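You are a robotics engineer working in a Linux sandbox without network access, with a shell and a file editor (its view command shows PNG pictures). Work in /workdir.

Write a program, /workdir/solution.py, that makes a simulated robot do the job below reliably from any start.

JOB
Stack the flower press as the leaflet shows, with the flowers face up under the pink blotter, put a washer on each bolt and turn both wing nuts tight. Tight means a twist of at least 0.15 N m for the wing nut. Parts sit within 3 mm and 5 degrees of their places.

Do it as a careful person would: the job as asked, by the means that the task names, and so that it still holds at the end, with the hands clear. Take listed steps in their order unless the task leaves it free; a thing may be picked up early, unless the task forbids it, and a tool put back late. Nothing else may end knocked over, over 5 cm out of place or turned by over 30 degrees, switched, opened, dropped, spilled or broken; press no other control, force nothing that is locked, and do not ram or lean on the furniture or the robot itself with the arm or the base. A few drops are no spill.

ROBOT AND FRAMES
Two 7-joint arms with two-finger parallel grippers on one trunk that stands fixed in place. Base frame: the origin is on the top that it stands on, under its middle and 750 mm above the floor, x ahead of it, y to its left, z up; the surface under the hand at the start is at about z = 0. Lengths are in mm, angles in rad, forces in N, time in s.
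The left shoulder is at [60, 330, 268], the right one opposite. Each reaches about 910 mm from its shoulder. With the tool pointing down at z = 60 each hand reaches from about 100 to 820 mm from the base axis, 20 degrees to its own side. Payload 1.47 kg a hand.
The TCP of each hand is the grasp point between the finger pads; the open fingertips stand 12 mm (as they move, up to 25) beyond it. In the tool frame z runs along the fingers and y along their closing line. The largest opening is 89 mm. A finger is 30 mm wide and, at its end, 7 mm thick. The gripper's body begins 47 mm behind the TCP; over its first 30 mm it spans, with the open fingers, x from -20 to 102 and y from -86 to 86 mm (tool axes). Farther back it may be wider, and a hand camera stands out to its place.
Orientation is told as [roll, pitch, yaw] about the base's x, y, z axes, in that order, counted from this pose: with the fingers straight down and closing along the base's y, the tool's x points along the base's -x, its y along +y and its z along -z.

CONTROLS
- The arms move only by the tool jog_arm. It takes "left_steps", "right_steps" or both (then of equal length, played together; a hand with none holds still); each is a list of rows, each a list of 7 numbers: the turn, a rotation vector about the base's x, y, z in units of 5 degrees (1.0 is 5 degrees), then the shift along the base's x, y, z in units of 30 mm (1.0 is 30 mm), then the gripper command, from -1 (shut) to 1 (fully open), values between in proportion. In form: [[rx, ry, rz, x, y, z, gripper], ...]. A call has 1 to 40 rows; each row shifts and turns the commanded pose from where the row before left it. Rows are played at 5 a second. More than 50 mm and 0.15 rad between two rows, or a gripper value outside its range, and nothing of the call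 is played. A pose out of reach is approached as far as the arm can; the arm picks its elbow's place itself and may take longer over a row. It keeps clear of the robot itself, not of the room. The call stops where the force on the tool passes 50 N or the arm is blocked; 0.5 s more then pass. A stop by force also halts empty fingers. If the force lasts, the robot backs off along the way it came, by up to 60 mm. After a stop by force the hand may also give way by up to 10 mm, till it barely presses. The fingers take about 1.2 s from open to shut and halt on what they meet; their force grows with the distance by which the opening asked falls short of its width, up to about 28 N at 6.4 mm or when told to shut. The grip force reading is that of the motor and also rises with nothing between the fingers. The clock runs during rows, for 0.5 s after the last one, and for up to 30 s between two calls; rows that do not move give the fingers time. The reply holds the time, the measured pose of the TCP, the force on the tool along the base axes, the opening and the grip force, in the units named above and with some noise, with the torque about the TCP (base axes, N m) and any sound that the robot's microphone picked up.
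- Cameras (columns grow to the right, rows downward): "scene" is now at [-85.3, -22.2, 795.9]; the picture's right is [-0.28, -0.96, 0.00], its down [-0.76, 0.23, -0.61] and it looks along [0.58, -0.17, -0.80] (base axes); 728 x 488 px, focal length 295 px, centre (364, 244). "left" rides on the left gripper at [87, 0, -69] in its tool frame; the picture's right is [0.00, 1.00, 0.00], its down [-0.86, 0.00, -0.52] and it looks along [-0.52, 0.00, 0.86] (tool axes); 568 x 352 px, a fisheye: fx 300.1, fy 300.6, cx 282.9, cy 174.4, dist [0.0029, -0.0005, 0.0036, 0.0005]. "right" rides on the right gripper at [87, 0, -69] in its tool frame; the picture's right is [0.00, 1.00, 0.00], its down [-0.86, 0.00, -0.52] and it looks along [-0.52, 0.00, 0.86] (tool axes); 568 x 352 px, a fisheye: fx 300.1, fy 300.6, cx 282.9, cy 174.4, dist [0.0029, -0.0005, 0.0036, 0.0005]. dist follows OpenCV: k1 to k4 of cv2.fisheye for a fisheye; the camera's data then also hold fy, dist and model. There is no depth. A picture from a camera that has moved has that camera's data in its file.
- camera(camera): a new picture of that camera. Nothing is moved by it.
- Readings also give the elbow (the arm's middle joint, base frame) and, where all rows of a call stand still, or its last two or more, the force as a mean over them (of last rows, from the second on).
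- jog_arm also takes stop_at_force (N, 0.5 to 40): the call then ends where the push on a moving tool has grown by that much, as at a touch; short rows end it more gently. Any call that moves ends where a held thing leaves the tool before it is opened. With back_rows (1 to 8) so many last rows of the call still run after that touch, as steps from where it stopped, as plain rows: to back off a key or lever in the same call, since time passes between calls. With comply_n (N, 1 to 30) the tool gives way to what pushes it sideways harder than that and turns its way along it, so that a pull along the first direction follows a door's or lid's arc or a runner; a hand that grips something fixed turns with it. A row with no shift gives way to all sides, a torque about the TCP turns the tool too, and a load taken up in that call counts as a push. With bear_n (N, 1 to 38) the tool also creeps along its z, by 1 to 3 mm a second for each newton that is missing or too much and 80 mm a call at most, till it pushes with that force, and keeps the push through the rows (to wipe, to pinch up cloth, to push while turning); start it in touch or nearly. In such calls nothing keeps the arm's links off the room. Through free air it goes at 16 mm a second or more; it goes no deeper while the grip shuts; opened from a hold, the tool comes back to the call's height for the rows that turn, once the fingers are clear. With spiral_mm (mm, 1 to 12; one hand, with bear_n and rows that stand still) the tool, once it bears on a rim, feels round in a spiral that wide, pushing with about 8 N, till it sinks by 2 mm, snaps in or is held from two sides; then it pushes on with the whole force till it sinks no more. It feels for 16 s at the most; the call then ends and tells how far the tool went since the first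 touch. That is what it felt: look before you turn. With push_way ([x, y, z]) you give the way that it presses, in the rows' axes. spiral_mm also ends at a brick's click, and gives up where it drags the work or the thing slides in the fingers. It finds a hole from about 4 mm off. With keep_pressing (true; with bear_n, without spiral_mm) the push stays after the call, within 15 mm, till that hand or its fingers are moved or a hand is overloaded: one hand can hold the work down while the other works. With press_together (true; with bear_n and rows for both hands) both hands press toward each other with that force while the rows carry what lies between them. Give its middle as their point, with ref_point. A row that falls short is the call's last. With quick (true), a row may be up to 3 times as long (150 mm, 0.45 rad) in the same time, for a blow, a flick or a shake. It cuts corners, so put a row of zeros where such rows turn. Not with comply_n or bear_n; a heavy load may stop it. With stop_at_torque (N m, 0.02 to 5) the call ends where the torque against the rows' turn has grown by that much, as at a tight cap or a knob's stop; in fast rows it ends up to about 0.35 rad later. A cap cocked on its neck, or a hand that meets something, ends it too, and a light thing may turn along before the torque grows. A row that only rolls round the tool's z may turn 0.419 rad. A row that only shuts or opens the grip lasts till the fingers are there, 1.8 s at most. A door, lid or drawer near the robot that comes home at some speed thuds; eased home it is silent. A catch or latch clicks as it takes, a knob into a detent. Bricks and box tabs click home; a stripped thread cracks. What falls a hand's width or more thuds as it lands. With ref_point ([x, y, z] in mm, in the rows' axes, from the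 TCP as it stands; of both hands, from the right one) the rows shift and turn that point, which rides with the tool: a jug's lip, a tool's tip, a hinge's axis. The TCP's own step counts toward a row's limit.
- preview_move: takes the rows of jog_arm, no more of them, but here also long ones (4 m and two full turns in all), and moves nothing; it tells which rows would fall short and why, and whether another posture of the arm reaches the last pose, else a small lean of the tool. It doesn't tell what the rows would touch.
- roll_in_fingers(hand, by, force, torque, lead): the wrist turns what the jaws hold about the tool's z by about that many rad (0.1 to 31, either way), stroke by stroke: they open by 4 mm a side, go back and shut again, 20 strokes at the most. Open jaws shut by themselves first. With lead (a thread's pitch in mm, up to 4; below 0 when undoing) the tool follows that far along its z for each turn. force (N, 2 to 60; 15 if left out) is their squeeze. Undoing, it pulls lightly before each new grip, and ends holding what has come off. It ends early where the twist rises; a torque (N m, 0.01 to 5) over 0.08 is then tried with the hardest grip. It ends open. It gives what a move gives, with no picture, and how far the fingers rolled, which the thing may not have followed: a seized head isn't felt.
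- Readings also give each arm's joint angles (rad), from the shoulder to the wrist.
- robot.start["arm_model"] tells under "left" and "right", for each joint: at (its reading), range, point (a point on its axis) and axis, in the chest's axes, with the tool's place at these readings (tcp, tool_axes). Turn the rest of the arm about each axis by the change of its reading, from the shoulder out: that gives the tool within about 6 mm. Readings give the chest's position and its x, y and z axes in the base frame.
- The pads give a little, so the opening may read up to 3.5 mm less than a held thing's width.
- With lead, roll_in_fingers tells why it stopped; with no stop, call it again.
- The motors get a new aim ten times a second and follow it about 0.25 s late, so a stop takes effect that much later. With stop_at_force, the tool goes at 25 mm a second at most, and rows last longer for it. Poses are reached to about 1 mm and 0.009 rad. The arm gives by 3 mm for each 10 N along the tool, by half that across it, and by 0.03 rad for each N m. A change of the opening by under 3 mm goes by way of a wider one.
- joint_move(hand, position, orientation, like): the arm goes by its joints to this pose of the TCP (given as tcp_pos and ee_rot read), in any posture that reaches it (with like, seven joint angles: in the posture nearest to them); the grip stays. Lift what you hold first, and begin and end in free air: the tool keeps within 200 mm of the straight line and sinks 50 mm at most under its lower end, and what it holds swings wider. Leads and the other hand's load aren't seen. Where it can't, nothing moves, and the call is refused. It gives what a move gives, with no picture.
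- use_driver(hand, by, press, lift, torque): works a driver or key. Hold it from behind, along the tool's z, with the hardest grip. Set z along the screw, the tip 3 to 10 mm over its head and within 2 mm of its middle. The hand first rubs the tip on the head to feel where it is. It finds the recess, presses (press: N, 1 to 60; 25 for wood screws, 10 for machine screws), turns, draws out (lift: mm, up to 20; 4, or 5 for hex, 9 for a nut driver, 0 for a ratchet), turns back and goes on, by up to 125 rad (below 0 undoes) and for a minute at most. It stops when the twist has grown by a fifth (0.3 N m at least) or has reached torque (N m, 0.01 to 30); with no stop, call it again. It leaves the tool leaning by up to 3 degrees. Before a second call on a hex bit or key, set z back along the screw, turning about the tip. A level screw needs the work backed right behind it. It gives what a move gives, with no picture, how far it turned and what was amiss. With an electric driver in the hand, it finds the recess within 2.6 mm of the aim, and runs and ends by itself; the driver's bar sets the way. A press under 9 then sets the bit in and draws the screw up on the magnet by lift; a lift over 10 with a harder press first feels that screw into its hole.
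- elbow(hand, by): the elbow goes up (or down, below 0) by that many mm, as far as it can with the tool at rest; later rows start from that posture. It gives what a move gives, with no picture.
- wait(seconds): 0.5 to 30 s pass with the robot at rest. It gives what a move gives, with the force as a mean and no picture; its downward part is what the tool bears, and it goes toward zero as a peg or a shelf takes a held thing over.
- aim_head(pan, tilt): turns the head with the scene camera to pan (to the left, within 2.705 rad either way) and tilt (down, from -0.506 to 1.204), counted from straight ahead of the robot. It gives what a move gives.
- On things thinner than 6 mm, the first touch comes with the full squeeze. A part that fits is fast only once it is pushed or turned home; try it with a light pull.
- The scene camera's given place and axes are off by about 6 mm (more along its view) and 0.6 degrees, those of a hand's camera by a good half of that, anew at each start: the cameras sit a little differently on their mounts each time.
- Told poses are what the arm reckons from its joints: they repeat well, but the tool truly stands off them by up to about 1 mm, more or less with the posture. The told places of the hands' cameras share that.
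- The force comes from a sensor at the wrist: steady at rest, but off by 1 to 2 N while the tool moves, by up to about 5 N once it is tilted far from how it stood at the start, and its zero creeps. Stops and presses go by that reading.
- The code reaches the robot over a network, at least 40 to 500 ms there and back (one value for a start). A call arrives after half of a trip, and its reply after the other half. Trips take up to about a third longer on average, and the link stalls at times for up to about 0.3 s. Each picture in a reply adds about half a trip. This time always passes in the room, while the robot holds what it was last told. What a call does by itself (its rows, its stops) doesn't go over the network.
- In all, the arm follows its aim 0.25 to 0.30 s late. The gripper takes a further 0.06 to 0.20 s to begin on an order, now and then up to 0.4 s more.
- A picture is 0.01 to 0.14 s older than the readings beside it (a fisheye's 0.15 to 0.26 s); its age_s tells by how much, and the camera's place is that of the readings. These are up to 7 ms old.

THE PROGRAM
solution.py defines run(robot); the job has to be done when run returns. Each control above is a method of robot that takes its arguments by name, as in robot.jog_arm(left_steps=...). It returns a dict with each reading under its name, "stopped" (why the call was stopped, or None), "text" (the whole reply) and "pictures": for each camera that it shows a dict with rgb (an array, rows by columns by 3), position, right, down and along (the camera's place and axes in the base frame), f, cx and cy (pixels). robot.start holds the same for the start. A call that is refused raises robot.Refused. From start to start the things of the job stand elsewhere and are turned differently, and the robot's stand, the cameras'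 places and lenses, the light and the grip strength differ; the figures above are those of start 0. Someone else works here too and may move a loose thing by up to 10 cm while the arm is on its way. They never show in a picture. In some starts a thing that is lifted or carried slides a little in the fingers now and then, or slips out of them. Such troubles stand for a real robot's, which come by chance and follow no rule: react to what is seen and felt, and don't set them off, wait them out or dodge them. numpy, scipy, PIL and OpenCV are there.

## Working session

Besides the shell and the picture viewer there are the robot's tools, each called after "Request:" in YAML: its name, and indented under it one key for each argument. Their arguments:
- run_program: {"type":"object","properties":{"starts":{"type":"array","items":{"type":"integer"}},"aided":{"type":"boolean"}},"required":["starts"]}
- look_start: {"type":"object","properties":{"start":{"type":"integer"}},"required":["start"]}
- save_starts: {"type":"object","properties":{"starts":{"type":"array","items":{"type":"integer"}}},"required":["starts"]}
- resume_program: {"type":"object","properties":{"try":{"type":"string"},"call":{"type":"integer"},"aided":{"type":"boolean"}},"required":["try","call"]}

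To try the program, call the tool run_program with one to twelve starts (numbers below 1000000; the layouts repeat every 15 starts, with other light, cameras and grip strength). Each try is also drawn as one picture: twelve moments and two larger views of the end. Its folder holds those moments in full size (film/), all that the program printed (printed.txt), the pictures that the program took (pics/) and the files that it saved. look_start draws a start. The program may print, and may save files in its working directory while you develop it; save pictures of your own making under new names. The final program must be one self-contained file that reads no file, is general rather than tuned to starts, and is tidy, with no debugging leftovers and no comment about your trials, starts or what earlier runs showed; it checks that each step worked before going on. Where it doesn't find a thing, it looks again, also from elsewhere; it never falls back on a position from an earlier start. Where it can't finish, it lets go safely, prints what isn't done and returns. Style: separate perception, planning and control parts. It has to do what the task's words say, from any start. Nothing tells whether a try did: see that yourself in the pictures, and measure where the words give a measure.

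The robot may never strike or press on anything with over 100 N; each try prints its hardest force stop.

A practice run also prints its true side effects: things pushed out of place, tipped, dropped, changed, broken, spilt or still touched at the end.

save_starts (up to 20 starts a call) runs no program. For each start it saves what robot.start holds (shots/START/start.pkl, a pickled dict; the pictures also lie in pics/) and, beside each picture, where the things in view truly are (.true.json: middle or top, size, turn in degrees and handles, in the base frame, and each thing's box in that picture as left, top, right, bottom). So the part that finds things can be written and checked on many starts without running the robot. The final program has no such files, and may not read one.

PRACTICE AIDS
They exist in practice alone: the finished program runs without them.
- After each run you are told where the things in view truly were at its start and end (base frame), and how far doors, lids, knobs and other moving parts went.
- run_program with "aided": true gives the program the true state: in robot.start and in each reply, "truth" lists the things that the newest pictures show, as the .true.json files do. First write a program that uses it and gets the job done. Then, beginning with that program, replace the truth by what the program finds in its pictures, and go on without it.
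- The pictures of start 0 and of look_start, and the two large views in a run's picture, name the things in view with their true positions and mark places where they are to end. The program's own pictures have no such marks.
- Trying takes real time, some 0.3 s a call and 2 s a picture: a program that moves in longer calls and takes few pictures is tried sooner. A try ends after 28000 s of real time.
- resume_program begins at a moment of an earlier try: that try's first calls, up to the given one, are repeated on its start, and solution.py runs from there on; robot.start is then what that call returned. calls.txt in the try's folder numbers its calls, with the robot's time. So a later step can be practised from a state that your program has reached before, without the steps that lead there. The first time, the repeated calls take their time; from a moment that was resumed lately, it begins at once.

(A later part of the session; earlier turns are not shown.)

View /workdir/pics/all0.png

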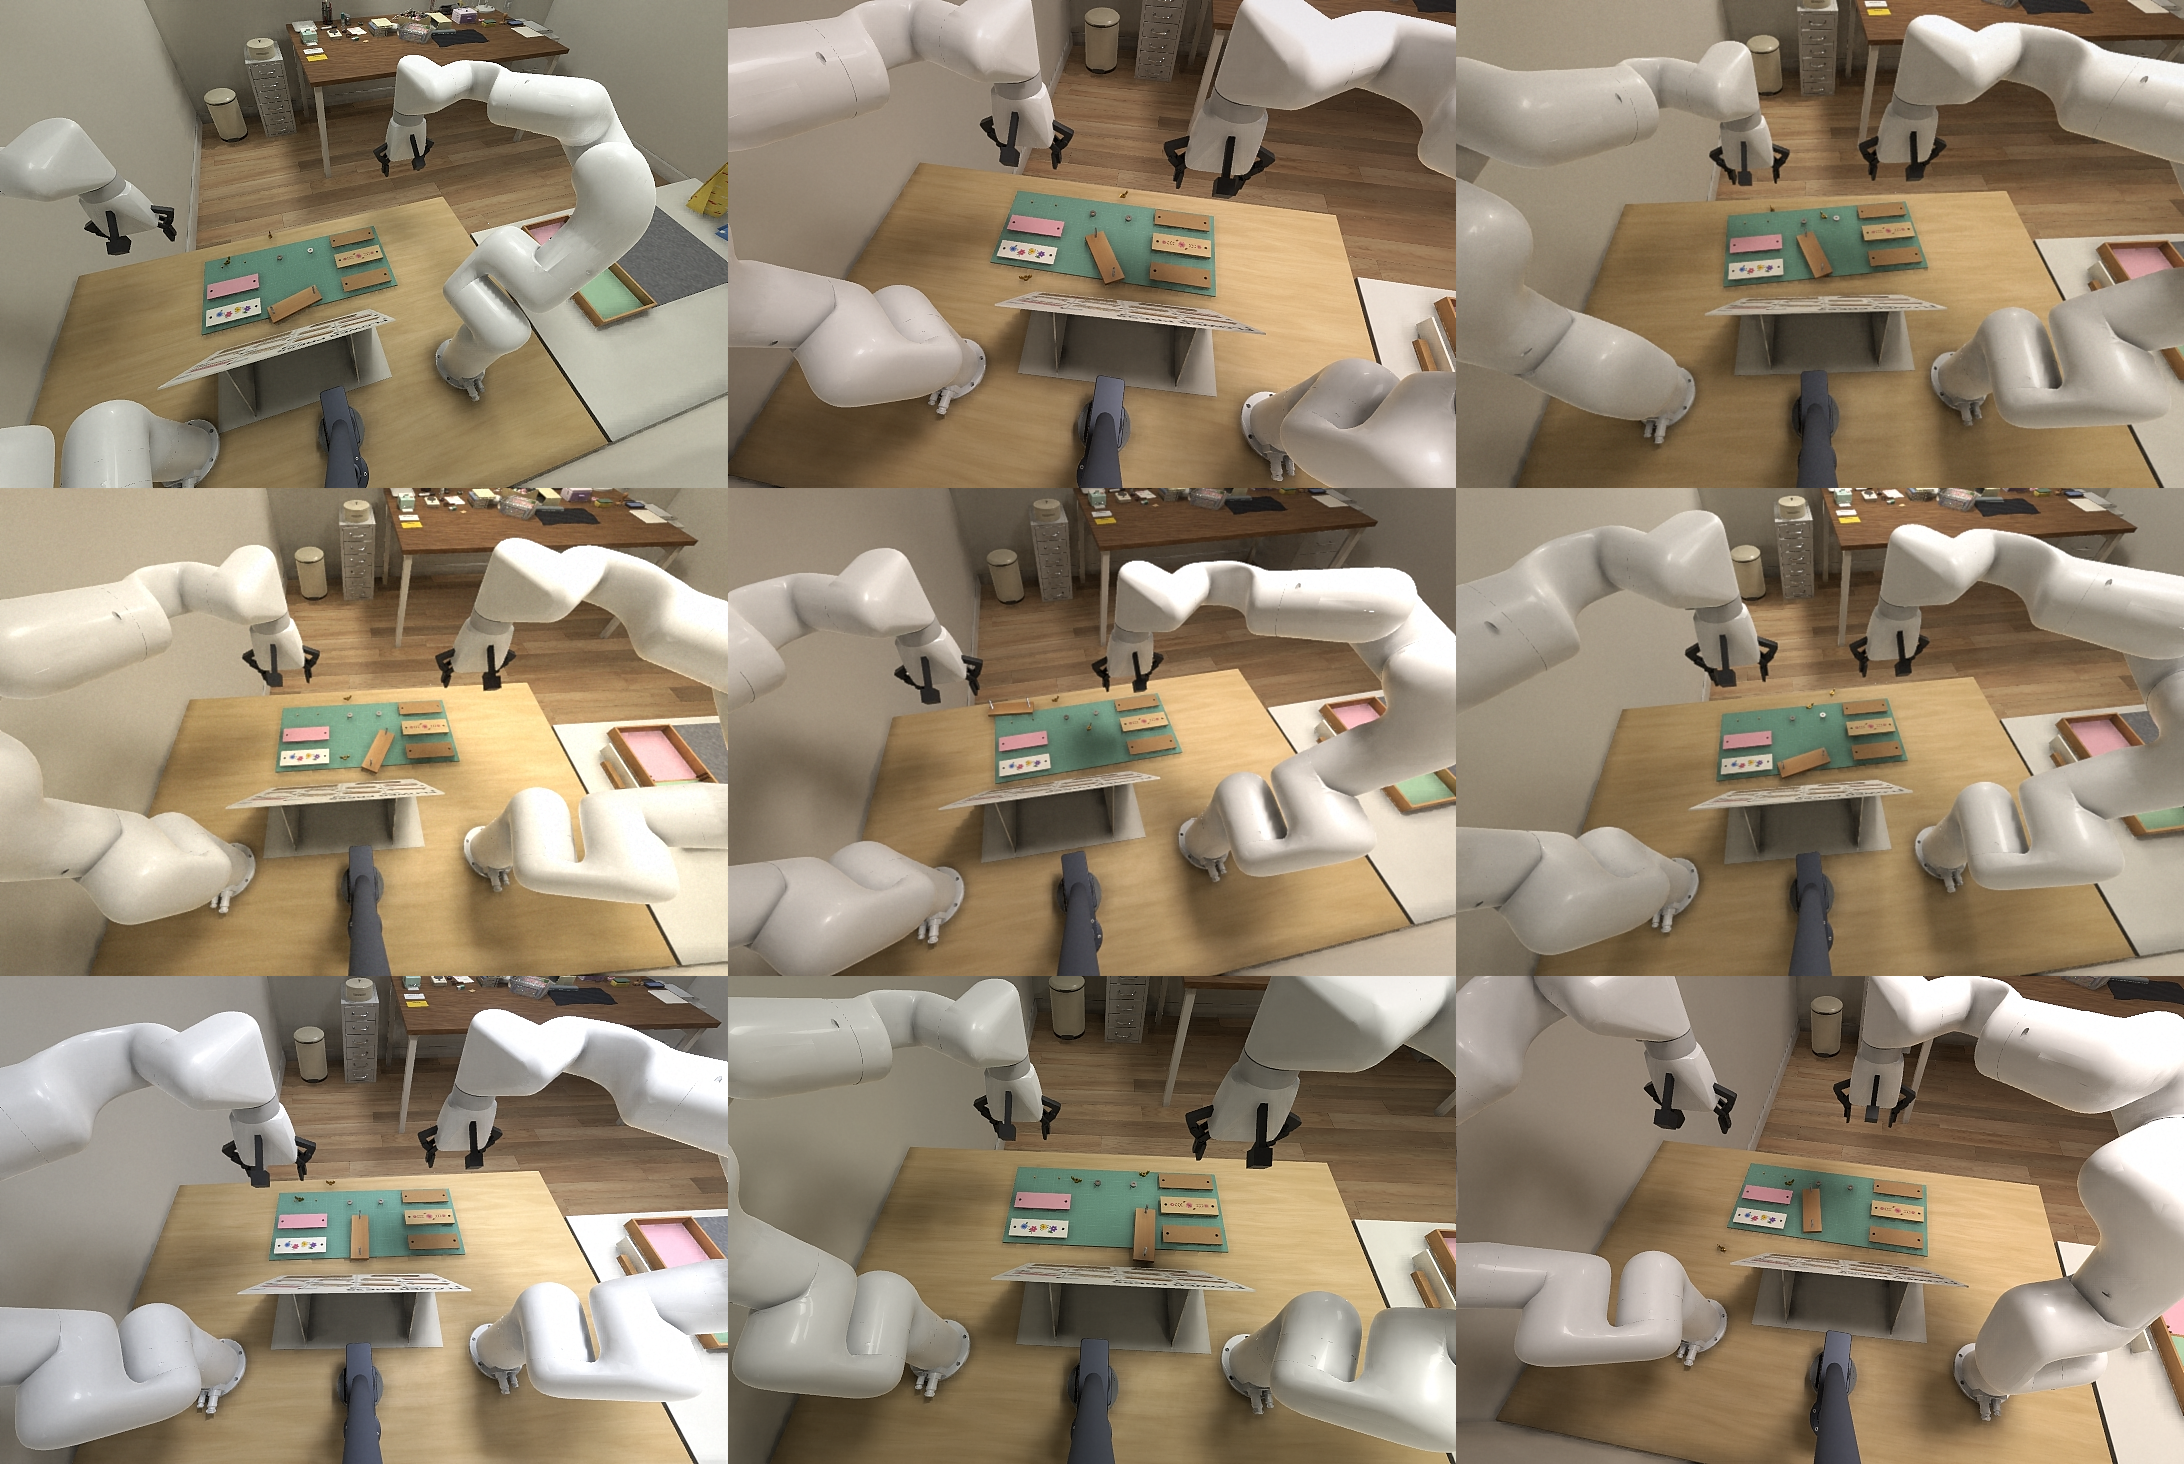

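```bash
mkdir -p /workdir/dev; cd /workdir; cat > dev/explore1.py <<'EOF'
import numpy as np, cv2, pickle
from scipy.spatial.transform import Rotation as Rot
R0=np.diag([-1.,1,-1])
def run(robot):
    st=robot.start
    T={t['name']:t for t in st['truth']} if isinstance(st['truth'],list) else st['truth']
    print(type(st['truth']), st['truth'])
    def jm(hand,p,o):
        try:
            r=robot.joint_move(hand=hand,position=list(map(float,p)),orientation=list(map(float,o)))
            print(r['text']); return r
        except robot.Refused as e:
            print('refused',e)
    def cam(c):
        r=robot.camera(camera=c); print(r.keys(), r['text']); return r
    L=T['press leaflet']['centre']
    print(robot.preview_move(left_steps=[[0,0,18,0,0,0,1],[0,0,18,0,0,0,1]])['text'])
    print(robot.preview_move(left_steps=[[0,0,-18,0,0,0,1],[0,0,-18,0,0,0,1]])['text'])
    jm('right',[450,-400,300],[0,0,0])
    jm('left',[450,L[1],230],[0,0,np.pi])
    cam('left')
    jm('left',[420,L[1],170],[0,-0.6,np.pi])
    cam('left')
    jm('left',[370,L[1]+90,170],[0,-0.6,np.pi])
    cam('left')
    jm('left',[370,L[1]-90,170],[0,-0.6,np.pi])
    cam('left')
    r=robot.jog_arm(left_steps=[[0,0,0,1,0,1,1]]*3)
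    print(r['text'], r['pictures'].keys())
EOF
cp dev/explore1.py solution.py
```

```text
(no output)
```

Request:
run_program:
  starts: [0]
  aided: true

```text
start 0: the program ran to its end; ended at 14 s after 12 calls; force stops 0; side effects: none; picture: runs/003_start0/film.png
truly, at the start (base frame, mm): flower press base middle [344.0, 52.0, 35.0], turned -76.0 degrees; corrugated spacer middle [534.0, -170.0, 18.0], turned 89.0 degrees; flower blotter middle [367.0, 222.0, 18.0], turned 89.0 degrees; plain blotter middle [453.0, 221.0, 18.0], turned 89.0 degrees; corrugated spacer middle [362.0, -168.0, 18.0], turned 89.0 degrees; flower press top middle [448.0, -169.0, 21.0], turned 89.0 degrees; thick washer middle [520.0, -25.0, 17.0], turned 89.0 degrees; thick washer middle [521.0, 75.0, 17.0], turned 89.0 degrees; wing nut middle [554.0, 236.0, 17.0], turned -30.0 degrees; wing nut middle [630.0, 97.0, 9.0], turned 175.0 degrees; pressing board middle [450.0, 26.0, 9.0], turned 89.0 degrees; press leaflet middle [175.0, 60.0, 133.0], turned 90.0 degrees
truly, at the end (base frame, mm): flower press base middle [344.0, 52.0, 35.0], turned -76.0 degrees; corrugated spacer middle [534.0, -170.0, 18.0], turned 89.0 degrees; flower blotter middle [367.0, 222.0, 18.0], turned 89.0 degrees; plain blotter middle [453.0, 221.0, 18.0], turned 89.0 degrees; corrugated spacer middle [362.0, -168.0, 18.0], turned 89.0 degrees; flower press top middle [448.0, -169.0, 21.0], turned 89.0 degrees; thick washer middle [520.0, -25.0, 17.0], turned 89.0 degrees; thick washer middle [521.0, 75.0, 17.0], turned 89.0 degrees; wing nut middle [554.0, 236.0, 17.0], turned -30.0 degrees; wing nut middle [630.0, 97.0, 9.0], turned 175.0 degrees; pressing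 board middle [450.0, 26.0, 9.0], turned 89.0 degrees; press leaflet middle [175.0, 60.0, 133.0], turned 90.0 degrees; white divider middle [245.0, -680.0, 29.0], turned 180.0 degrees
on: [-0.1, -0.0, 268.1]
chest axes: [[1.0, 0.0, 0.0], [0.0, 1.0, 0.0], [0.0, 0.0, 1.0]]
head pan, tilt: [-0.29, 0.92]
dict_keys(['stopped', 'text', 'taken', 'truth', 'pictures']) taken
time_s: 9.6
left_tcp_pos: [369.8, 149.7, 170.0]
left_ee_rot: [-0.002, -0.599, -3.14]
left_ft_force: [0.4, -0.1, -0.1]
left_torque: [0.01, 0.03, 0.0]
left_width: 89.0
left_grip_force: 0.0
left_joint angles: [0.312, 0.15, 0.075, 2.04, 0.204, 1.517, 0.321]
left_elbow: [150.2, 297.0, 549.9]
right_tcp_pos: [449.9, -399.9, 299.7]
right_ee_rot: [0.0, 0.002, 0.002]
right_ft_force: [0.2, -0.1, -0.3]
right_torque: [0.02, 0.04, 0.0]
right_width: 89.0
right_grip_force: 0.0
right_joint angles: [-1.604, 1.143, 2.135, 2.032, -0.918, 1.826, -2.505]
right_elbow: [95.9, -585.8, 415.0]
chest position: [-0.2, -0.0, 268.1]
chest axes: [[1.0, 0.0, 0.0], [0.0, 1.0, 0.0], [0.0, 0.0, 1.0]]
head pan, tilt: [-0.29, 0.92]
dict_keys(['stopped', 'text', 'taken', 'truth', 'pictures']) taken
time_s: 11.8
left_tcp_pos: [370.0, -28.4, 169.9]
left_ee_rot: [0.0, -0.6, -3.138]
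left_ft_force: [0.2, 0.1, -0.1]
left_torque: [-0.02, 0.01, 0.02]
left_width: 89.0
left_grip_force: 0.0
left_joint angles: [0.565, 0.438, 0.131, 1.655, 0.318, 1.531, 0.611]
left_elbow: [201.1, 232.1, 511.0]
right_tcp_pos: [449.9, -400.1, 299.6]
right_ee_rot: [0.0, 0.002, 0.002]
right_ft_force: [0.2, 0.0, 0.0]
right_torque: [0.0, 0.03, 0.0]
right_width: 89.0
right_grip_force: 0.2
right_joint angles: [-1.604, 1.145, 2.135, 2.032, -0.918, 1.826, -2.505]
right_elbow: [95.9, -585.8, 415.0]
chest position: [-0.2, -0.0, 268.1]
chest axes: [[1.0, 0.0, 0.0], [0.0, 1.0, 0.0], [0.0, 0.0, 1.0]]
head pan, tilt: [-0.29, 0.92]
dict_keys(['stopped', 'text', 'taken', 'truth', 'pictures']) taken
time_s: 13.9
left_tcp_pos: [459.9, -30.5, 259.7]
left_ee_rot: [0.0, -0.6, -3.138]
left_ft_force: [0.2, -0.1, 0.1]
left_torque: [0.01, 0.01, 0.0]
left_width: 89.0
left_grip_force: 0.1
left_joint angles: [0.51, 0.724, 0.12, 0.946, 0.279, 1.962, 0.667]
left_elbow: [260.0, 210.9, 453.1]
right_tcp_pos: [449.9, -400.2, 299.6]
right_ee_rot: [0.0, 0.002, 0.0]
right_ft_force: [0.2, 0.2, 0.2]
right_torque: [-0.02, 0.02, 0.01]
right_width: 89.0
right_grip_force: 0.0
right_joint angles: [-1.606, 1.145, 2.135, 2.032, -0.918, 1.826, -2.505]
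right_elbow: [95.9, -585.8, 415.0]
left joints allow a turn about the tool's z of: [4.014, -2.618]
chest position: [-0.2, -0.0, 268.1]
chest axes: [[1.0, 0.0, 0.0], [0.0, 1.0, 0.0], [0.0, 0.0, 1.0]]
head pan, tilt: [-0.29, 0.92] dict_keys([])
```

```bash
cd /workdir; ls -R runs/003_start0; cat runs/003_start0/calls.txt; head -c 6000 runs/003_start0/printed.txt
```

```text
runs/003_start0:
calls.txt
film
film.png
pics
printed.txt
solution.py

runs/003_start0/film:
00_0s.png
01_0s.png
02_6s.png
03_6s.png
04_6s.png
05_6s.png
06_12s.png
07_12s.png
08_12s.png
09_12s.png
10_14s.png
11_14s.png

runs/003_start0/pics:
000_left.json
000_left.png
000_right.json
000_right.png
000_scene.json
000_scene.png
006_left.json
006_left.png
008_left.json
008_left.png
010_left.json
010_left.png
013_left.json
013_left.png
1 0.1 s preview_move
2 0.1 s preview_move
3 1.6 s joint_move
4 6.1 s joint_move
5 6.1 s camera
6 7.5 s joint_move
7 7.5 s camera
8 9.6 s joint_move
9 9.7 s camera
10 11.8 s joint_move
11 11.8 s camera
12 13.9 s jog_arm
<class 'list'> [{'name': 'flower press base', 'centre': [344.0, 52.0, 35.0], 'size': [150.0, 52.0, 54.0], 'yaw': -76.0, 'tilt': 0, 'foot_top_z': [8.0, 62.0]}, {'name': 'corrugated spacer', 'centre': [534.0, -170.0, 18.0], 'size': [148.0, 50.0, 4.0], 'yaw': 89.0, 'tilt': 0, 'foot_top_z': [16.0, 20.0]}, {'name': 'flower blotter', 'centre': [367.0, 222.0, 18.0], 'size': [148.0, 50.0, 4.0], 'yaw': 89.0, 'tilt': 0, 'foot_top_z': [16.0, 20.0]}, {'name': 'plain blotter', 'centre': [453.0, 221.0, 18.0], 'size': [148.0, 50.0, 4.0], 'yaw': 89.0, 'tilt': 0, 'foot_top_z': [16.0, 20.0]}, {'name': 'corrugated spacer', 'centre': [362.0, -168.0, 18.0], 'size': [148.0, 50.0, 4.0], 'yaw': 89.0, 'tilt': 0, 'foot_top_z': [16.0, 20.0]}, {'name': 'flower press top', 'centre': [448.0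, -169.0, 21.0], 'size': [150.0, 52.0, 9.0], 'yaw': 89.0, 'tilt': 0, 'foot_top_z': [16.0, 25.0]}, {'name': 'thick washer', 'centre': [520.0, -25.0, 17.0], 'size': [18.0, 18.0, 4.0], 'yaw': 89.0, 'tilt': 0, 'foot_top_z': [15.0, 19.0]}, {'name': 'thick washer', 'centre': [521.0, 75.0, 17.0], 'size': [18.0, 18.0, 4.0], 'yaw': 89.0, 'tilt': 0, 'foot_top_z': [15.0, 19.0]}, {'name': 'wing nut', 'centre': [554.0, 236.0, 17.0], 'size': [32.0, 12.0, 17.0], 'yaw': -30.0, 'tilt': 0, 'foot_top_z': [8.0, 25.0]}, {'name': 'wing nut', 'centre': [630.0, 97.0, 9.0], 'size': [32.0, 12.0, 17.0], 'yaw': 175.0, 'tilt': 0, 'foot_top_z': [0.0, 17.0]}, {'name': 'pressing board', 'centre': [450.0, 26.0, 9.0], 'size': [570.0, 250.0, 18.0], 'yaw': 89.0, 'tilt': 0, 'foot_top_z': [0.0, 18.0]}, {'name': 'press leaflet', 'centre': [175.0, 60.0, 133.0], 'size': [420.0, 193.0, 265.0], 'yaw': 90.0, 'tilt': 0, 'foot_top_z': [0.0, 265.0]}]
every row is in reach
left hand would fall short: row 1, 2 (row 1: joint 7 at its end (1 is at the shoulder); short by 0.0 mm and 0.576 rad; another posture of the arm reaches the last pose)
time_s: 1.6
left_tcp_pos: [474.2, 328.0, 261.3]
left_ee_rot: [0.0, 0.0, 0.0]
left_ft_force: [-0.2, -0.4, 0.2]
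left_torque: [0.05, -0.03, 0.0]
left_width: 89.0
left_grip_force: 0.0
left_joint angles: [1.351, -0.581, -1.115, 2.133, -0.532, 1.328, -2.69]
left_elbow: [74.9, 477.9, 526.2]
right_tcp_pos: [449.8, -400.0, 300.2]
right_ee_rot: [0.003, -0.005, 0.0]
right_ft_force: [-0.2, 0.1, 0.3]
right_torque: [-0.02, 0.0, 0.0]
right_width: 89.0
right_grip_force: 0.2
right_joint angles: [-1.609, 1.148, 2.14, 2.035, -0.92, 1.822, -2.503]
right_elbow: [93.9, -587.1, 414.0]
chest position: [-0.2, -0.0, 268.1]
chest axes: [[1.0, -0.0002, 0.0], [0.0002, 1.0, 0.0], [0.0, 0.0, 1.0]]
head pan, tilt: [-0.29, 0.92]
time_s: 6.1
left_tcp_pos: [450.1, 59.8, 229.9]
left_ee_rot: [0.0, -0.002, -3.142]
left_ft_force: [0.2, 0.1, 0.2]
left_torque: [-0.02, 0.03, 0.0]
left_width: 89.0
left_grip_force: 0.0
left_joint angles: [0.86, 0.017, -0.257, 2.016, 0.007, 1.11, 0.6]
left_elbow: [106.9, 296.0, 560.1]
right_tcp_pos: [450.0, -399.7, 299.7]
right_ee_rot: [0.0, 0.002, 0.002]
right_ft_force: [-0.1, 0.2, 0.1]
right_torque: [-0.02, 0.0, 0.01]
right_width: 89.0
right_grip_force: 0.2
right_joint angles: [-1.604, 1.143, 2.135, 2.032, -0.918, 1.826, -2.503]
right_elbow: [95.9, -585.8, 415.0]
chest position: [-0.2, -0.0, 268.1]
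chest axes: [[1.0, 0.0, 0.0], [0.0, 1.0, 0.0], [0.0, 0.0, 1.0]]
head pan, tilt: [-0.29, 0.92]
dict_keys(['stopped', 'text', 'taken', 'truth', 'pictures']) taken
time_s: 7.5
left_tcp_pos: [419.6, 59.9, 169.8]
left_ee_rot: [-0.002, -0.599, -3.141]
left_ft_force: [-0.3, -0.2, -0.3]
left_torque: [0.02, -0.02, 0.0]
left_width: 89.0
left_grip_force: 0.1
left_joint angles: [0.393, 0.417, 0.122, 1.676, 0.232, 1.583, 0.459]
left_elbow: [210.9, 260.1, 514.9]
right_tcp_pos: [450.1, -399.7, 299.6]
right_ee_rot: [0.0, 0.0, 0.002]
right_ft_force: [0.1, 0.3, 0.0]
right_torque: [-0.04, 0.01, 0.0]
right_width: 89.0
right_grip_force: 0.1
right_joint angles: [-1.604, 1.143, 2.135, 2.032, -0.918, 1.826, -2.503]
right_elbow: [95.9, -585.8, 415.0]
chest position: [-0.1, -0.0, 268.1]
chest axes: [[1.0, 0.0, 0.0], [0.0, 1.0, 0.0], [0.0, 0.0, 1.0]]
head pan, tilt: [-0.29, 0.92]
dict_keys(['stopped', 'text', 'taken', 'truth', 'pictures']) taken
time_s: 9.6
left_tcp_pos: [369.8, 149.7, 170.0]
left_ee_rot: [-0.002, -0.599, -3.14]
left_ft_force: [0.4, -0.1, -0.1]
left_torque: [0.01, 0.03, 0.0]
left_width: 89.0
left_grip_force: 0.0
left_joint angles: [0.312, 0.15, 0.075, 2.04, 0.204, 1.517, 0.321]
left_elbow: [150.2, 297.0, 549.9]
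right_tcp_pos: [449.9, -399.9, 299.7]
right_ee_rot: [0.0, 0.002, 0.002]
right_ft_force: [0.2, -0.1, -0.3]
right_torque: [0.02, 0.04, 0.0]
right_width: 89.0
right_grip_force: 0.0
right_joint angles: [-1.604, 1.143, 2.135, 2.032, -0.918, 1.826, -2.505]
right_elbow: [95.9, -585.8, 415.0]
chest position: [-0.2, -0.0, 268.1]
chest axes: [[1.0, 0.0, 0.0], [0.0, 1.0, 0.0], [0.0, 0.0, 1.0]]
head pan, tilt: [-0.29, 0.92]
dict_keys(['stopped', 'text', 'taken', 'truth', 'pictures']) taken
time_s: 11.8
left_tcp_pos: [370.0, -28.4, 169.9]
left_ee_rot: [0.0, -0.6, -3.138]
left_ft_force: [0.2, 0.1, -0.1]
left_torque: [-0.02, 0.01, 0.02]
left_width: 89.0
left_grip_force: 0.0
left_joint angles: [0.565, 0.438, 0.131, 1.655, 0.318, 1.531, 0.611]
left_elbow: [201.1, 232.1, 511.0]
right_tcp_pos: [449.9, -400.1, 299.6]
right_ee_rot: [0.0, 0.002, 0.002]
right_ft_force: [0.2, 0.0, 0.0]
right_torque: [0.0, 0.03, 0.0]
right_width: 89.0
right_grip_force: 0.2
right_joint angles: [-1.604, 1.145, 2.135, 2.032, -0.918, 1.826, -2.505]
right_elbow: [95.9, -585.8, 415.0]
chest position: [-0.2, -0.0, 268.1]
chest axes: [[1.0, 0.0, 0.0], [0.0, 1.0, 0.0], [0.0, 0.0, 1.0]]
head pan, tilt: [-0.29, 0.92]
dict_keys(['stopped', 'text', 'taken', 'truth', 'pictures']) taken
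time_s: 13.9
left_tcp_pos: [459.9, -30.5, 259.7]
left_ee_rot: [0.0, -0.6, -3.138]
left_ft_force: [0.2, -0.1, 0.1]
left_torque: [0.01, 0.01, 0.0]
left_width: 89.0
left_grip_force: 0.1
left_joint angles: [0.51, 0.724, 0.12, 0.946, 0.279, 1.962, 0.667]
left_elbow: [260.0, 210.9, 453.1]
right_tcp_pos: [449.9, -400.2, 299.6]
right_ee_rot: [
```

View /workdir/runs/003_start0/film.png

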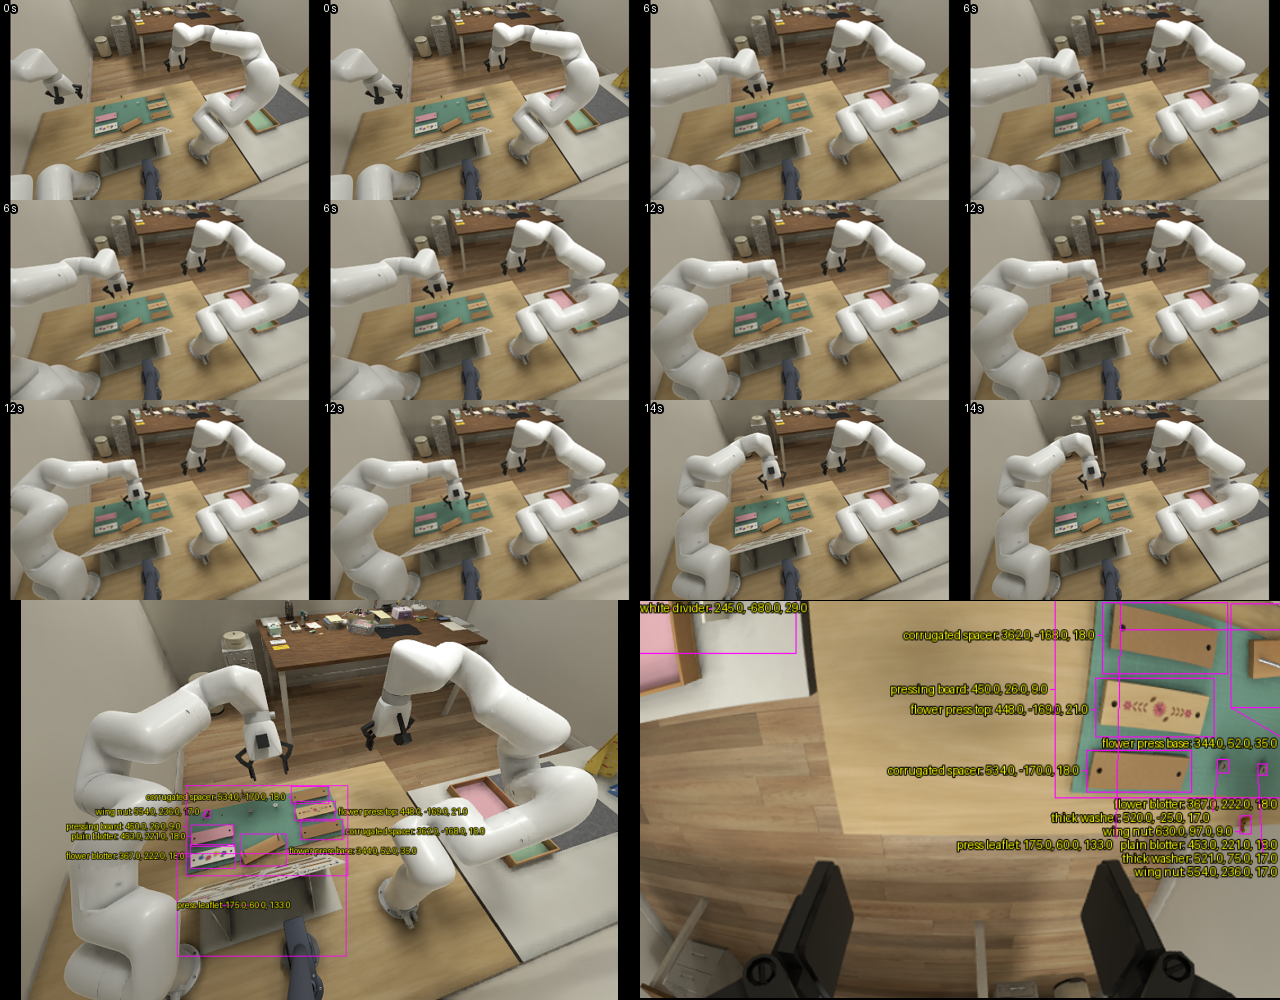

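```bash
cd /workdir; python3 -c "
from PIL import Image
W=Image.new('RGB',(1136*2,704*2))
for i,n in enumerate(['006','008','010','013']):
    W.paste(Image.open(f'runs/003_start0/pics/{n}_left.png').rotate(180).resize((1136,704),Image.LANCZOS),((i%2)*1136,(i//2)*704))
W.save('pics/leaf.png')
"
```

```text
(no output)
```

View /workdir/pics/leaf.png

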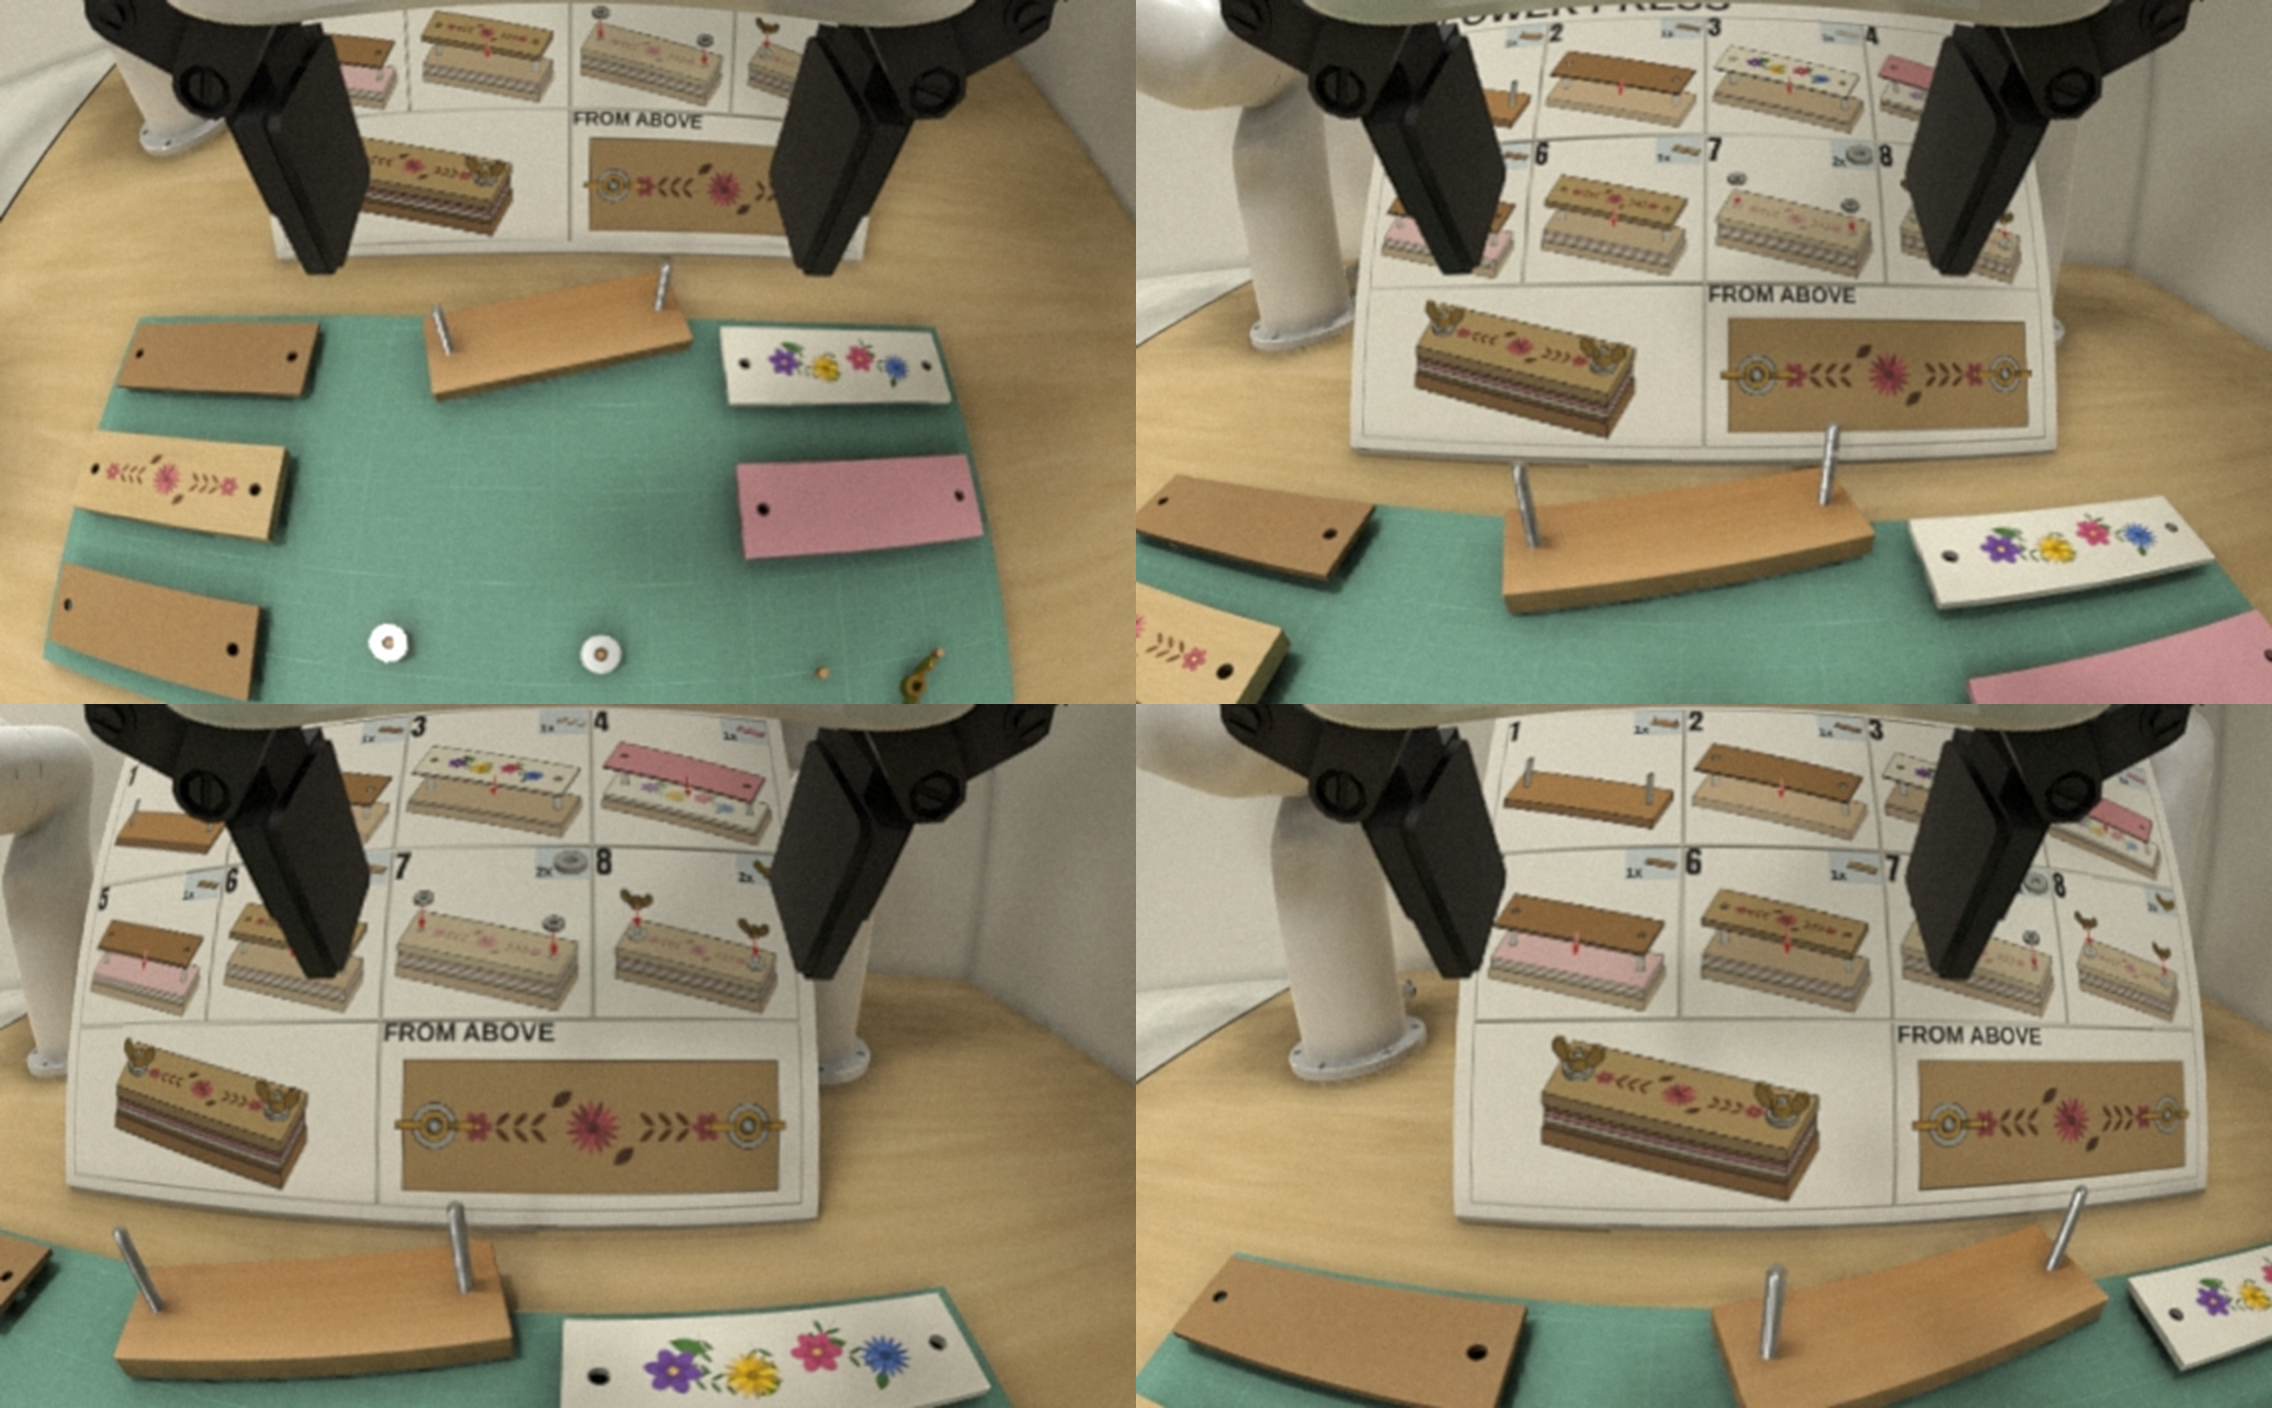

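```bash
cd /workdir; cat > dev/explore2.py <<'EOF'
import numpy as np, cv2, pickle
from scipy.spatial.transform import Rotation as Rot
R0=np.diag([-1.,1,-1])
def run(robot):
    st=robot.start
    LOG=[]
    last={'r':st}
    def pose(h):
        r=last['r']; return np.array(r[h+'_tcp_pos']), Rot.from_euler('xyz',r[h+'_ee_rot'])
    def go(h,p,yaw,g=1,pitch=0,roll=0):
        p0,r0=pose(h)
        r1=Rot.from_euler('xyz',[roll,pitch,np.radians(yaw)])
        d=np.array(p)-p0; w=(r1*r0.inv()).as_rotvec()
        n=int(max(1,np.ceil(np.linalg.norm(d)/30),np.ceil(np.linalg.norm(w)/0.14)))
        rows=[list(w/n/np.radians(5))+list(d/n/30)+[g]]*n+[[0,0,0,0,0,0,g]]*2
        last['r']=robot.jog_arm(**{h+'_steps':rows})
        r=last['r']; print(h,p,yaw,'->',r[h+'_tcp_pos'],r[h+'_ee_rot'],r[h+'_width'],r['stopped'],r['time_s'],r[h+'_joint angles'])
    def cam(c):
        r=robot.camera(camera=c); LOG.append((c,{k:v for k,v in last['r'].items() if k!='pictures'},r['pictures'][c],r.get('truth')))
    go('right',[450,-400,300],0)
    go('left',[450,220,200],0); cam('left')
    go('left',[470,200,120],0); cam('left')
    go('left',[410,200,130],90); cam('left')
    go('left',[410,100,130],90); cam('left')
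    go('left',[400,180,130],180); cam('left')
    go('left',[410,240,130],270); cam('left')
    go('left',[410,50,150],270); cam('left')
    go('left',[344,52,100],284); cam('left')
    go('left',[344,52,100],194); cam('left')
    go('left',[344,52,100],104); cam('left')
    go('left',[521,75,100],90); 
    go('left',[521,75,45],90); cam('left')
    go('left',[521,25,45],90); cam('left')
    go('left',[521,125,45],90); cam('left')
    go('left',[630,97,60],85);
    go('left',[630,97,25],85); cam('left')
    go('left',[630,157,25],85); cam('left')
    go('left',[630,47,25],85); cam('left')
    go('left',[630,97,60],130); cam('left')
    go('left',[630,97,35],175); cam('left')
    go('left',[570,97,45],175); cam('left')
    go('left',[570,97,100],175,g=0); cam('left')
    go('left',[570,97,100],175,g=-1); cam('left')
    pickle.dump(LOG,open('log.pkl','wb'))
EOF
cp dev/explore2.py solution.py
```

```text
(no output)
```

Request:
run_program:
  starts: [0]
  aided: true

```text
start 0: the program ran to its end; ended at 52 s after 45 calls; force stops 0; side effects: none; picture: runs/004_start0/film.png
truly, at the start (base frame, mm): flower press base middle [344.0, 52.0, 35.0], turned -76.0 degrees; corrugated spacer middle [534.0, -170.0, 18.0], turned 89.0 degrees; flower blotter middle [367.0, 222.0, 18.0], turned 89.0 degrees; plain blotter middle [453.0, 221.0, 18.0], turned 89.0 degrees; corrugated spacer middle [362.0, -168.0, 18.0], turned 89.0 degrees; flower press top middle [448.0, -169.0, 21.0], turned 89.0 degrees; thick washer middle [520.0, -25.0, 17.0], turned 89.0 degrees; thick washer middle [521.0, 75.0, 17.0], turned 89.0 degrees; wing nut middle [554.0, 236.0, 17.0], turned -30.0 degrees; wing nut middle [630.0, 97.0, 9.0], turned 175.0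 degrees; pressing board middle [450.0, 26.0, 9.0], turned 89.0 degrees; press leaflet middle [175.0, 60.0, 133.0], turned 90.0 degrees
truly, at the end (base frame, mm): flower press base middle [344.0, 52.0, 35.0], turned -76.0 degrees; corrugated spacer middle [534.0, -170.0, 18.0], turned 89.0 degrees; flower blotter middle [367.0, 222.0, 18.0], turned 89.0 degrees; plain blotter middle [453.0, 221.0, 18.0], turned 89.0 degrees; corrugated spacer middle [362.0, -168.0, 18.0], turned 89.0 degrees; flower press top middle [448.0, -169.0, 21.0], turned 89.0 degrees; thick washer middle [520.0, -25.0, 17.0], turned 89.0 degrees; thick washer middle [521.0, 75.0, 17.0], turned 89.0 degrees; wing nut middle [554.0, 236.0, 17.0], turned -30.0 degrees; wing nut middle [630.0, 97.0, 9.0], turned 175.0 degrees; pressing board middle [450.0, 26.0, 9.0], turned 89.0 degrees; press leaflet middle [175.0, 60.0, 133.0], turned 90.0 degrees; white divider middle [245.0, -680.0, 29.0], turned 180.0 degrees
] 89.0 None 14.6 [1.147, -0.237, -0.735, 2.534, -0.216, 0.798, 0.572]
left [410, 240, 130] 270 -> [410.0, 240.5, 130.4] [0.0, -0.002, -1.567] 89.0 None 18.1 [0.86, -0.262, -0.611, 2.571, -0.206, 0.798, 1.984]
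left [410, 50, 150] 270 -> [409.9, 49.4, 149.7] [0.0, 0.0, -1.574] 89.0 None 20.6 [1.031, 0.033, -0.358, 2.244, 0.016, 0.867, 2.232]
left [344, 52, 100] 284 -> [344.2, 52.7, 100.1] [-0.002, 0.002, -1.325] 89.0 None 22.3 [1.068, -0.03, -0.295, 2.482, -0.012, 0.689, 2.599]
left [344, 52, 100] 194 -> [344.3, 51.3, 99.6] [-0.003, 0.002, -2.899] 89.0 None 25.8 [1.047, -0.026, -0.271, 2.478, -0.014, 0.689, 1.03]
left [344, 52, 100] 104 -> [344.3, 52.5, 100.2] [0.001, 0.002, 1.817] 89.0 None 29.3 [1.026, -0.031, -0.255, 2.484, -0.007, 0.688, -0.548]
left [521, 75, 100] 90 -> [520.4, 75.5, 100.2] [0.0, -0.002, 1.571] 89.0 None 31.6 [0.836, 0.365, -0.354, 1.983, 0.169, 0.824, -1.183]
left [521, 75, 45] 90 -> [520.6, 75.2, 45.0] [0.0, -0.002, 1.571] 89.0 None 33.0 [0.803, 0.471, -0.311, 2.007, 0.216, 0.696, -1.215]
left [521, 25, 45] 90 -> [521.2, 24.4, 45.1] [0.0, -0.002, 1.571] 89.0 None 34.5 [0.841, 0.541, -0.279, 1.888, 0.209, 0.742, -1.126]
left [521, 125, 45] 90 -> [521.1, 125.3, 45.0] [0.0, -0.002, 1.571] 89.0 None 36.4 [0.749, 0.415, -0.337, 2.1, 0.218, 0.66, -1.306]
left [630, 97, 60] 85 -> [629.7, 96.7, 60.2] [0.003, 0.004, 1.484] 89.0 None 38.3 [0.625, 0.705, -0.3, 1.566, 0.251, 0.909, -1.421]
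left [630, 97, 25] 85 -> [629.9, 97.2, 24.9] [0.002, 0.004, 1.484] 89.0 None 39.7 [0.609, 0.763, -0.278, 1.574, 0.264, 0.841, -1.429]
left [630, 157, 25] 85 -> [630.3, 156.7, 25.1] [0.002, -0.005, 1.483] 89.0 None 41.2 [0.538, 0.705, -0.284, 1.679, 0.251, 0.796, -1.518]
left [630, 47, 25] 85 -> [629.5, 47.0, 25.2] [-0.007, -0.002, 1.484] 89.0 None 43.1 [0.663, 0.824, -0.267, 1.466, 0.248, 0.88, -1.337]
left [630, 97, 60] 130 -> [630.5, 96.9, 59.8] [0.002, 0.004, 2.269] 89.0 None 45.4 [0.74, 0.737, -0.45, 1.56, 0.379, 0.93, -0.71]
left [630, 97, 35] 175 -> [630.0, 97.0, 35.0] [-0.003, -0.003, 3.053] 89.0 None 47.7 [0.84, 0.827, -0.583, 1.55, 0.525, 0.932, -0.005]
left [570, 97, 45] 175 -> [569.7, 96.6, 45.4] [0.007, 0.002, 3.053] 89.0 None 49.4 [0.969, 0.641, -0.609, 1.841, 0.497, 0.813, 0.014]
left [570, 97, 100] 175 -> [569.9, 97.8, 99.9] [-0.004, -0.002, 3.061] 44.5 None 50.9 [1.004, 0.546, -0.663, 1.813, 0.408, 0.925, 0.079]
left [570, 97, 100] 175 -> [569.7, 96.3, 99.8] [-0.002, 0.007, 3.052] 0.0 None 52.2 [1.007, 0.541, -0.661, 1.824, 0.407, 0.911, 0.073]
```

```bash
cd /workdir; ls runs/004*; cat runs/004*/printed.txt
```

```text
calls.txt
film
film.png
log.pkl
pics
printed.txt
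solution.py
right [450, -400, 300] 0 -> [449.8, -399.8, 300.3] [0.0, 0.0, 0.0] 89.0 None 2.0 [-1.911, 0.752, 2.114, 2.079, -0.627, 1.524, -2.758]
left [450, 220, 200] 0 -> [450.1, 220.7, 199.8] [0.0, 0.0, 0.0] 89.0 None 4.0 [1.492, -0.447, -1.115, 2.3, -0.452, 1.093, -2.503]
left [470, 200, 120] 0 -> [470.0, 199.5, 120.1] [0.0, 0.0, 0.0] 89.0 None 5.7 [2.014, -0.239, -1.688, 2.335, -0.333, 0.806, -2.585]
left [410, 200, 130] 90 -> [409.9, 199.7, 129.3] [-0.002, 0.0, 1.573] 89.0 None 9.2 [1.278, -0.279, -0.918, 2.527, -0.307, 0.81, -0.976]
left [410, 100, 130] 90 -> [409.6, 99.7, 130.5] [-0.002, 0.001, 1.573] 89.0 None 11.1 [1.426, -0.044, -0.841, 2.377, -0.045, 0.792, -0.953]
left [400, 180, 130] 180 -> [400.7, 180.5, 130.2] [0.004, -0.002, 3.136] 89.0 None 14.6 [1.147, -0.237, -0.735, 2.534, -0.216, 0.798, 0.572]
left [410, 240, 130] 270 -> [410.0, 240.5, 130.4] [0.0, -0.002, -1.567] 89.0 None 18.1 [0.86, -0.262, -0.611, 2.571, -0.206, 0.798, 1.984]
left [410, 50, 150] 270 -> [409.9, 49.4, 149.7] [0.0, 0.0, -1.574] 89.0 None 20.6 [1.031, 0.033, -0.358, 2.244, 0.016, 0.867, 2.232]
left [344, 52, 100] 284 -> [344.2, 52.7, 100.1] [-0.002, 0.002, -1.325] 89.0 None 22.3 [1.068, -0.03, -0.295, 2.482, -0.012, 0.689, 2.599]
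left [344, 52, 100] 194 -> [344.3, 51.3, 99.6] [-0.003, 0.002, -2.899] 89.0 None 25.8 [1.047, -0.026, -0.271, 2.478, -0.014, 0.689, 1.03]
left [344, 52, 100] 104 -> [344.3, 52.5, 100.2] [0.001, 0.002, 1.817] 89.0 None 29.3 [1.026, -0.031, -0.255, 2.484, -0.007, 0.688, -0.548]
left [521, 75, 100] 90 -> [520.4, 75.5, 100.2] [0.0, -0.002, 1.571] 89.0 None 31.6 [0.836, 0.365, -0.354, 1.983, 0.169, 0.824, -1.183]
left [521, 75, 45] 90 -> [520.6, 75.2, 45.0] [0.0, -0.002, 1.571] 89.0 None 33.0 [0.803, 0.471, -0.311, 2.007, 0.216, 0.696, -1.215]
left [521, 25, 45] 90 -> [521.2, 24.4, 45.1] [0.0, -0.002, 1.571] 89.0 None 34.5 [0.841, 0.541, -0.279, 1.888, 0.209, 0.742, -1.126]
left [521, 125, 45] 90 -> [521.1, 125.3, 45.0] [0.0, -0.002, 1.571] 89.0 None 36.4 [0.749, 0.415, -0.337, 2.1, 0.218, 0.66, -1.306]
left [630, 97, 60] 85 -> [629.7, 96.7, 60.2] [0.003, 0.004, 1.484] 89.0 None 38.3 [0.625, 0.705, -0.3, 1.566, 0.251, 0.909, -1.421]
left [630, 97, 25] 85 -> [629.9, 97.2, 24.9] [0.002, 0.004, 1.484] 89.0 None 39.7 [0.609, 0.763, -0.278, 1.574, 0.264, 0.841, -1.429]
left [630, 157, 25] 85 -> [630.3, 156.7, 25.1] [0.002, -0.005, 1.483] 89.0 None 41.2 [0.538, 0.705, -0.284, 1.679, 0.251, 0.796, -1.518]
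left [630, 47, 25] 85 -> [629.5, 47.0, 25.2] [-0.007, -0.002, 1.484] 89.0 None 43.1 [0.663, 0.824, -0.267, 1.466, 0.248, 0.88, -1.337]
left [630, 97, 60] 130 -> [630.5, 96.9, 59.8] [0.002, 0.004, 2.269] 89.0 None 45.4 [0.74, 0.737, -0.45, 1.56, 0.379, 0.93, -0.71]
left [630, 97, 35] 175 -> [630.0, 97.0, 35.0] [-0.003, -0.003, 3.053] 89.0 None 47.7 [0.84, 0.827, -0.583, 1.55, 0.525, 0.932, -0.005]
left [570, 97, 45] 175 -> [569.7, 96.6, 45.4] [0.007, 0.002, 3.053] 89.0 None 49.4 [0.969, 0.641, -0.609, 1.841, 0.497, 0.813, 0.014]
left [570, 97, 100] 175 -> [569.9, 97.8, 99.9] [-0.004, -0.002, 3.061] 44.5 None 50.9 [1.004, 0.546, -0.663, 1.813, 0.408, 0.925, 0.079]
left [570, 97, 100] 175 -> [569.7, 96.3, 99.8] [-0.002, 0.007, 3.052] 0.0 None 52.2 [1.007, 0.541, -0.661, 1.824, 0.407, 0.911, 0.073]
```

```bash
cd /workdir; cat > dev/mont.py <<'EOF'
import sys,pickle,numpy as np,cv2
def mont(ims,cols,scale,out):
    ims=[cv2.resize(i,None,fx=scale,fy=scale,interpolation=cv2.INTER_CUBIC if scale>1 else cv2.INTER_AREA) for i in ims]
    h=max(i.shape[0] for i in ims); w=max(i.shape[1] for i in ims)
    rows=(len(ims)+cols-1)//cols
    W=np.zeros((rows*h,cols*w,3),np.uint8)
    for k,i in enumerate(ims): W[(k//cols)*h:(k//cols)*h+i.shape[0],(k%cols)*w:(k%cols)*w+i.shape[1]]=i
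    cv2.imwrite(out,W[:,:,::-1])
EOF
python3 -c "
import sys; sys.path.insert(0,'dev')
from mont import *
L=pickle.load(open('runs/004_start0/log.pkl','rb'))
print(len(L))
mont([l[2]['rgb'] for l in L[:12]],3,1,'pics/m0.png')
mont([l[2]['rgb'] for l in L[12:]],3,1,'pics/m1.png')
"
```

```text
21
```

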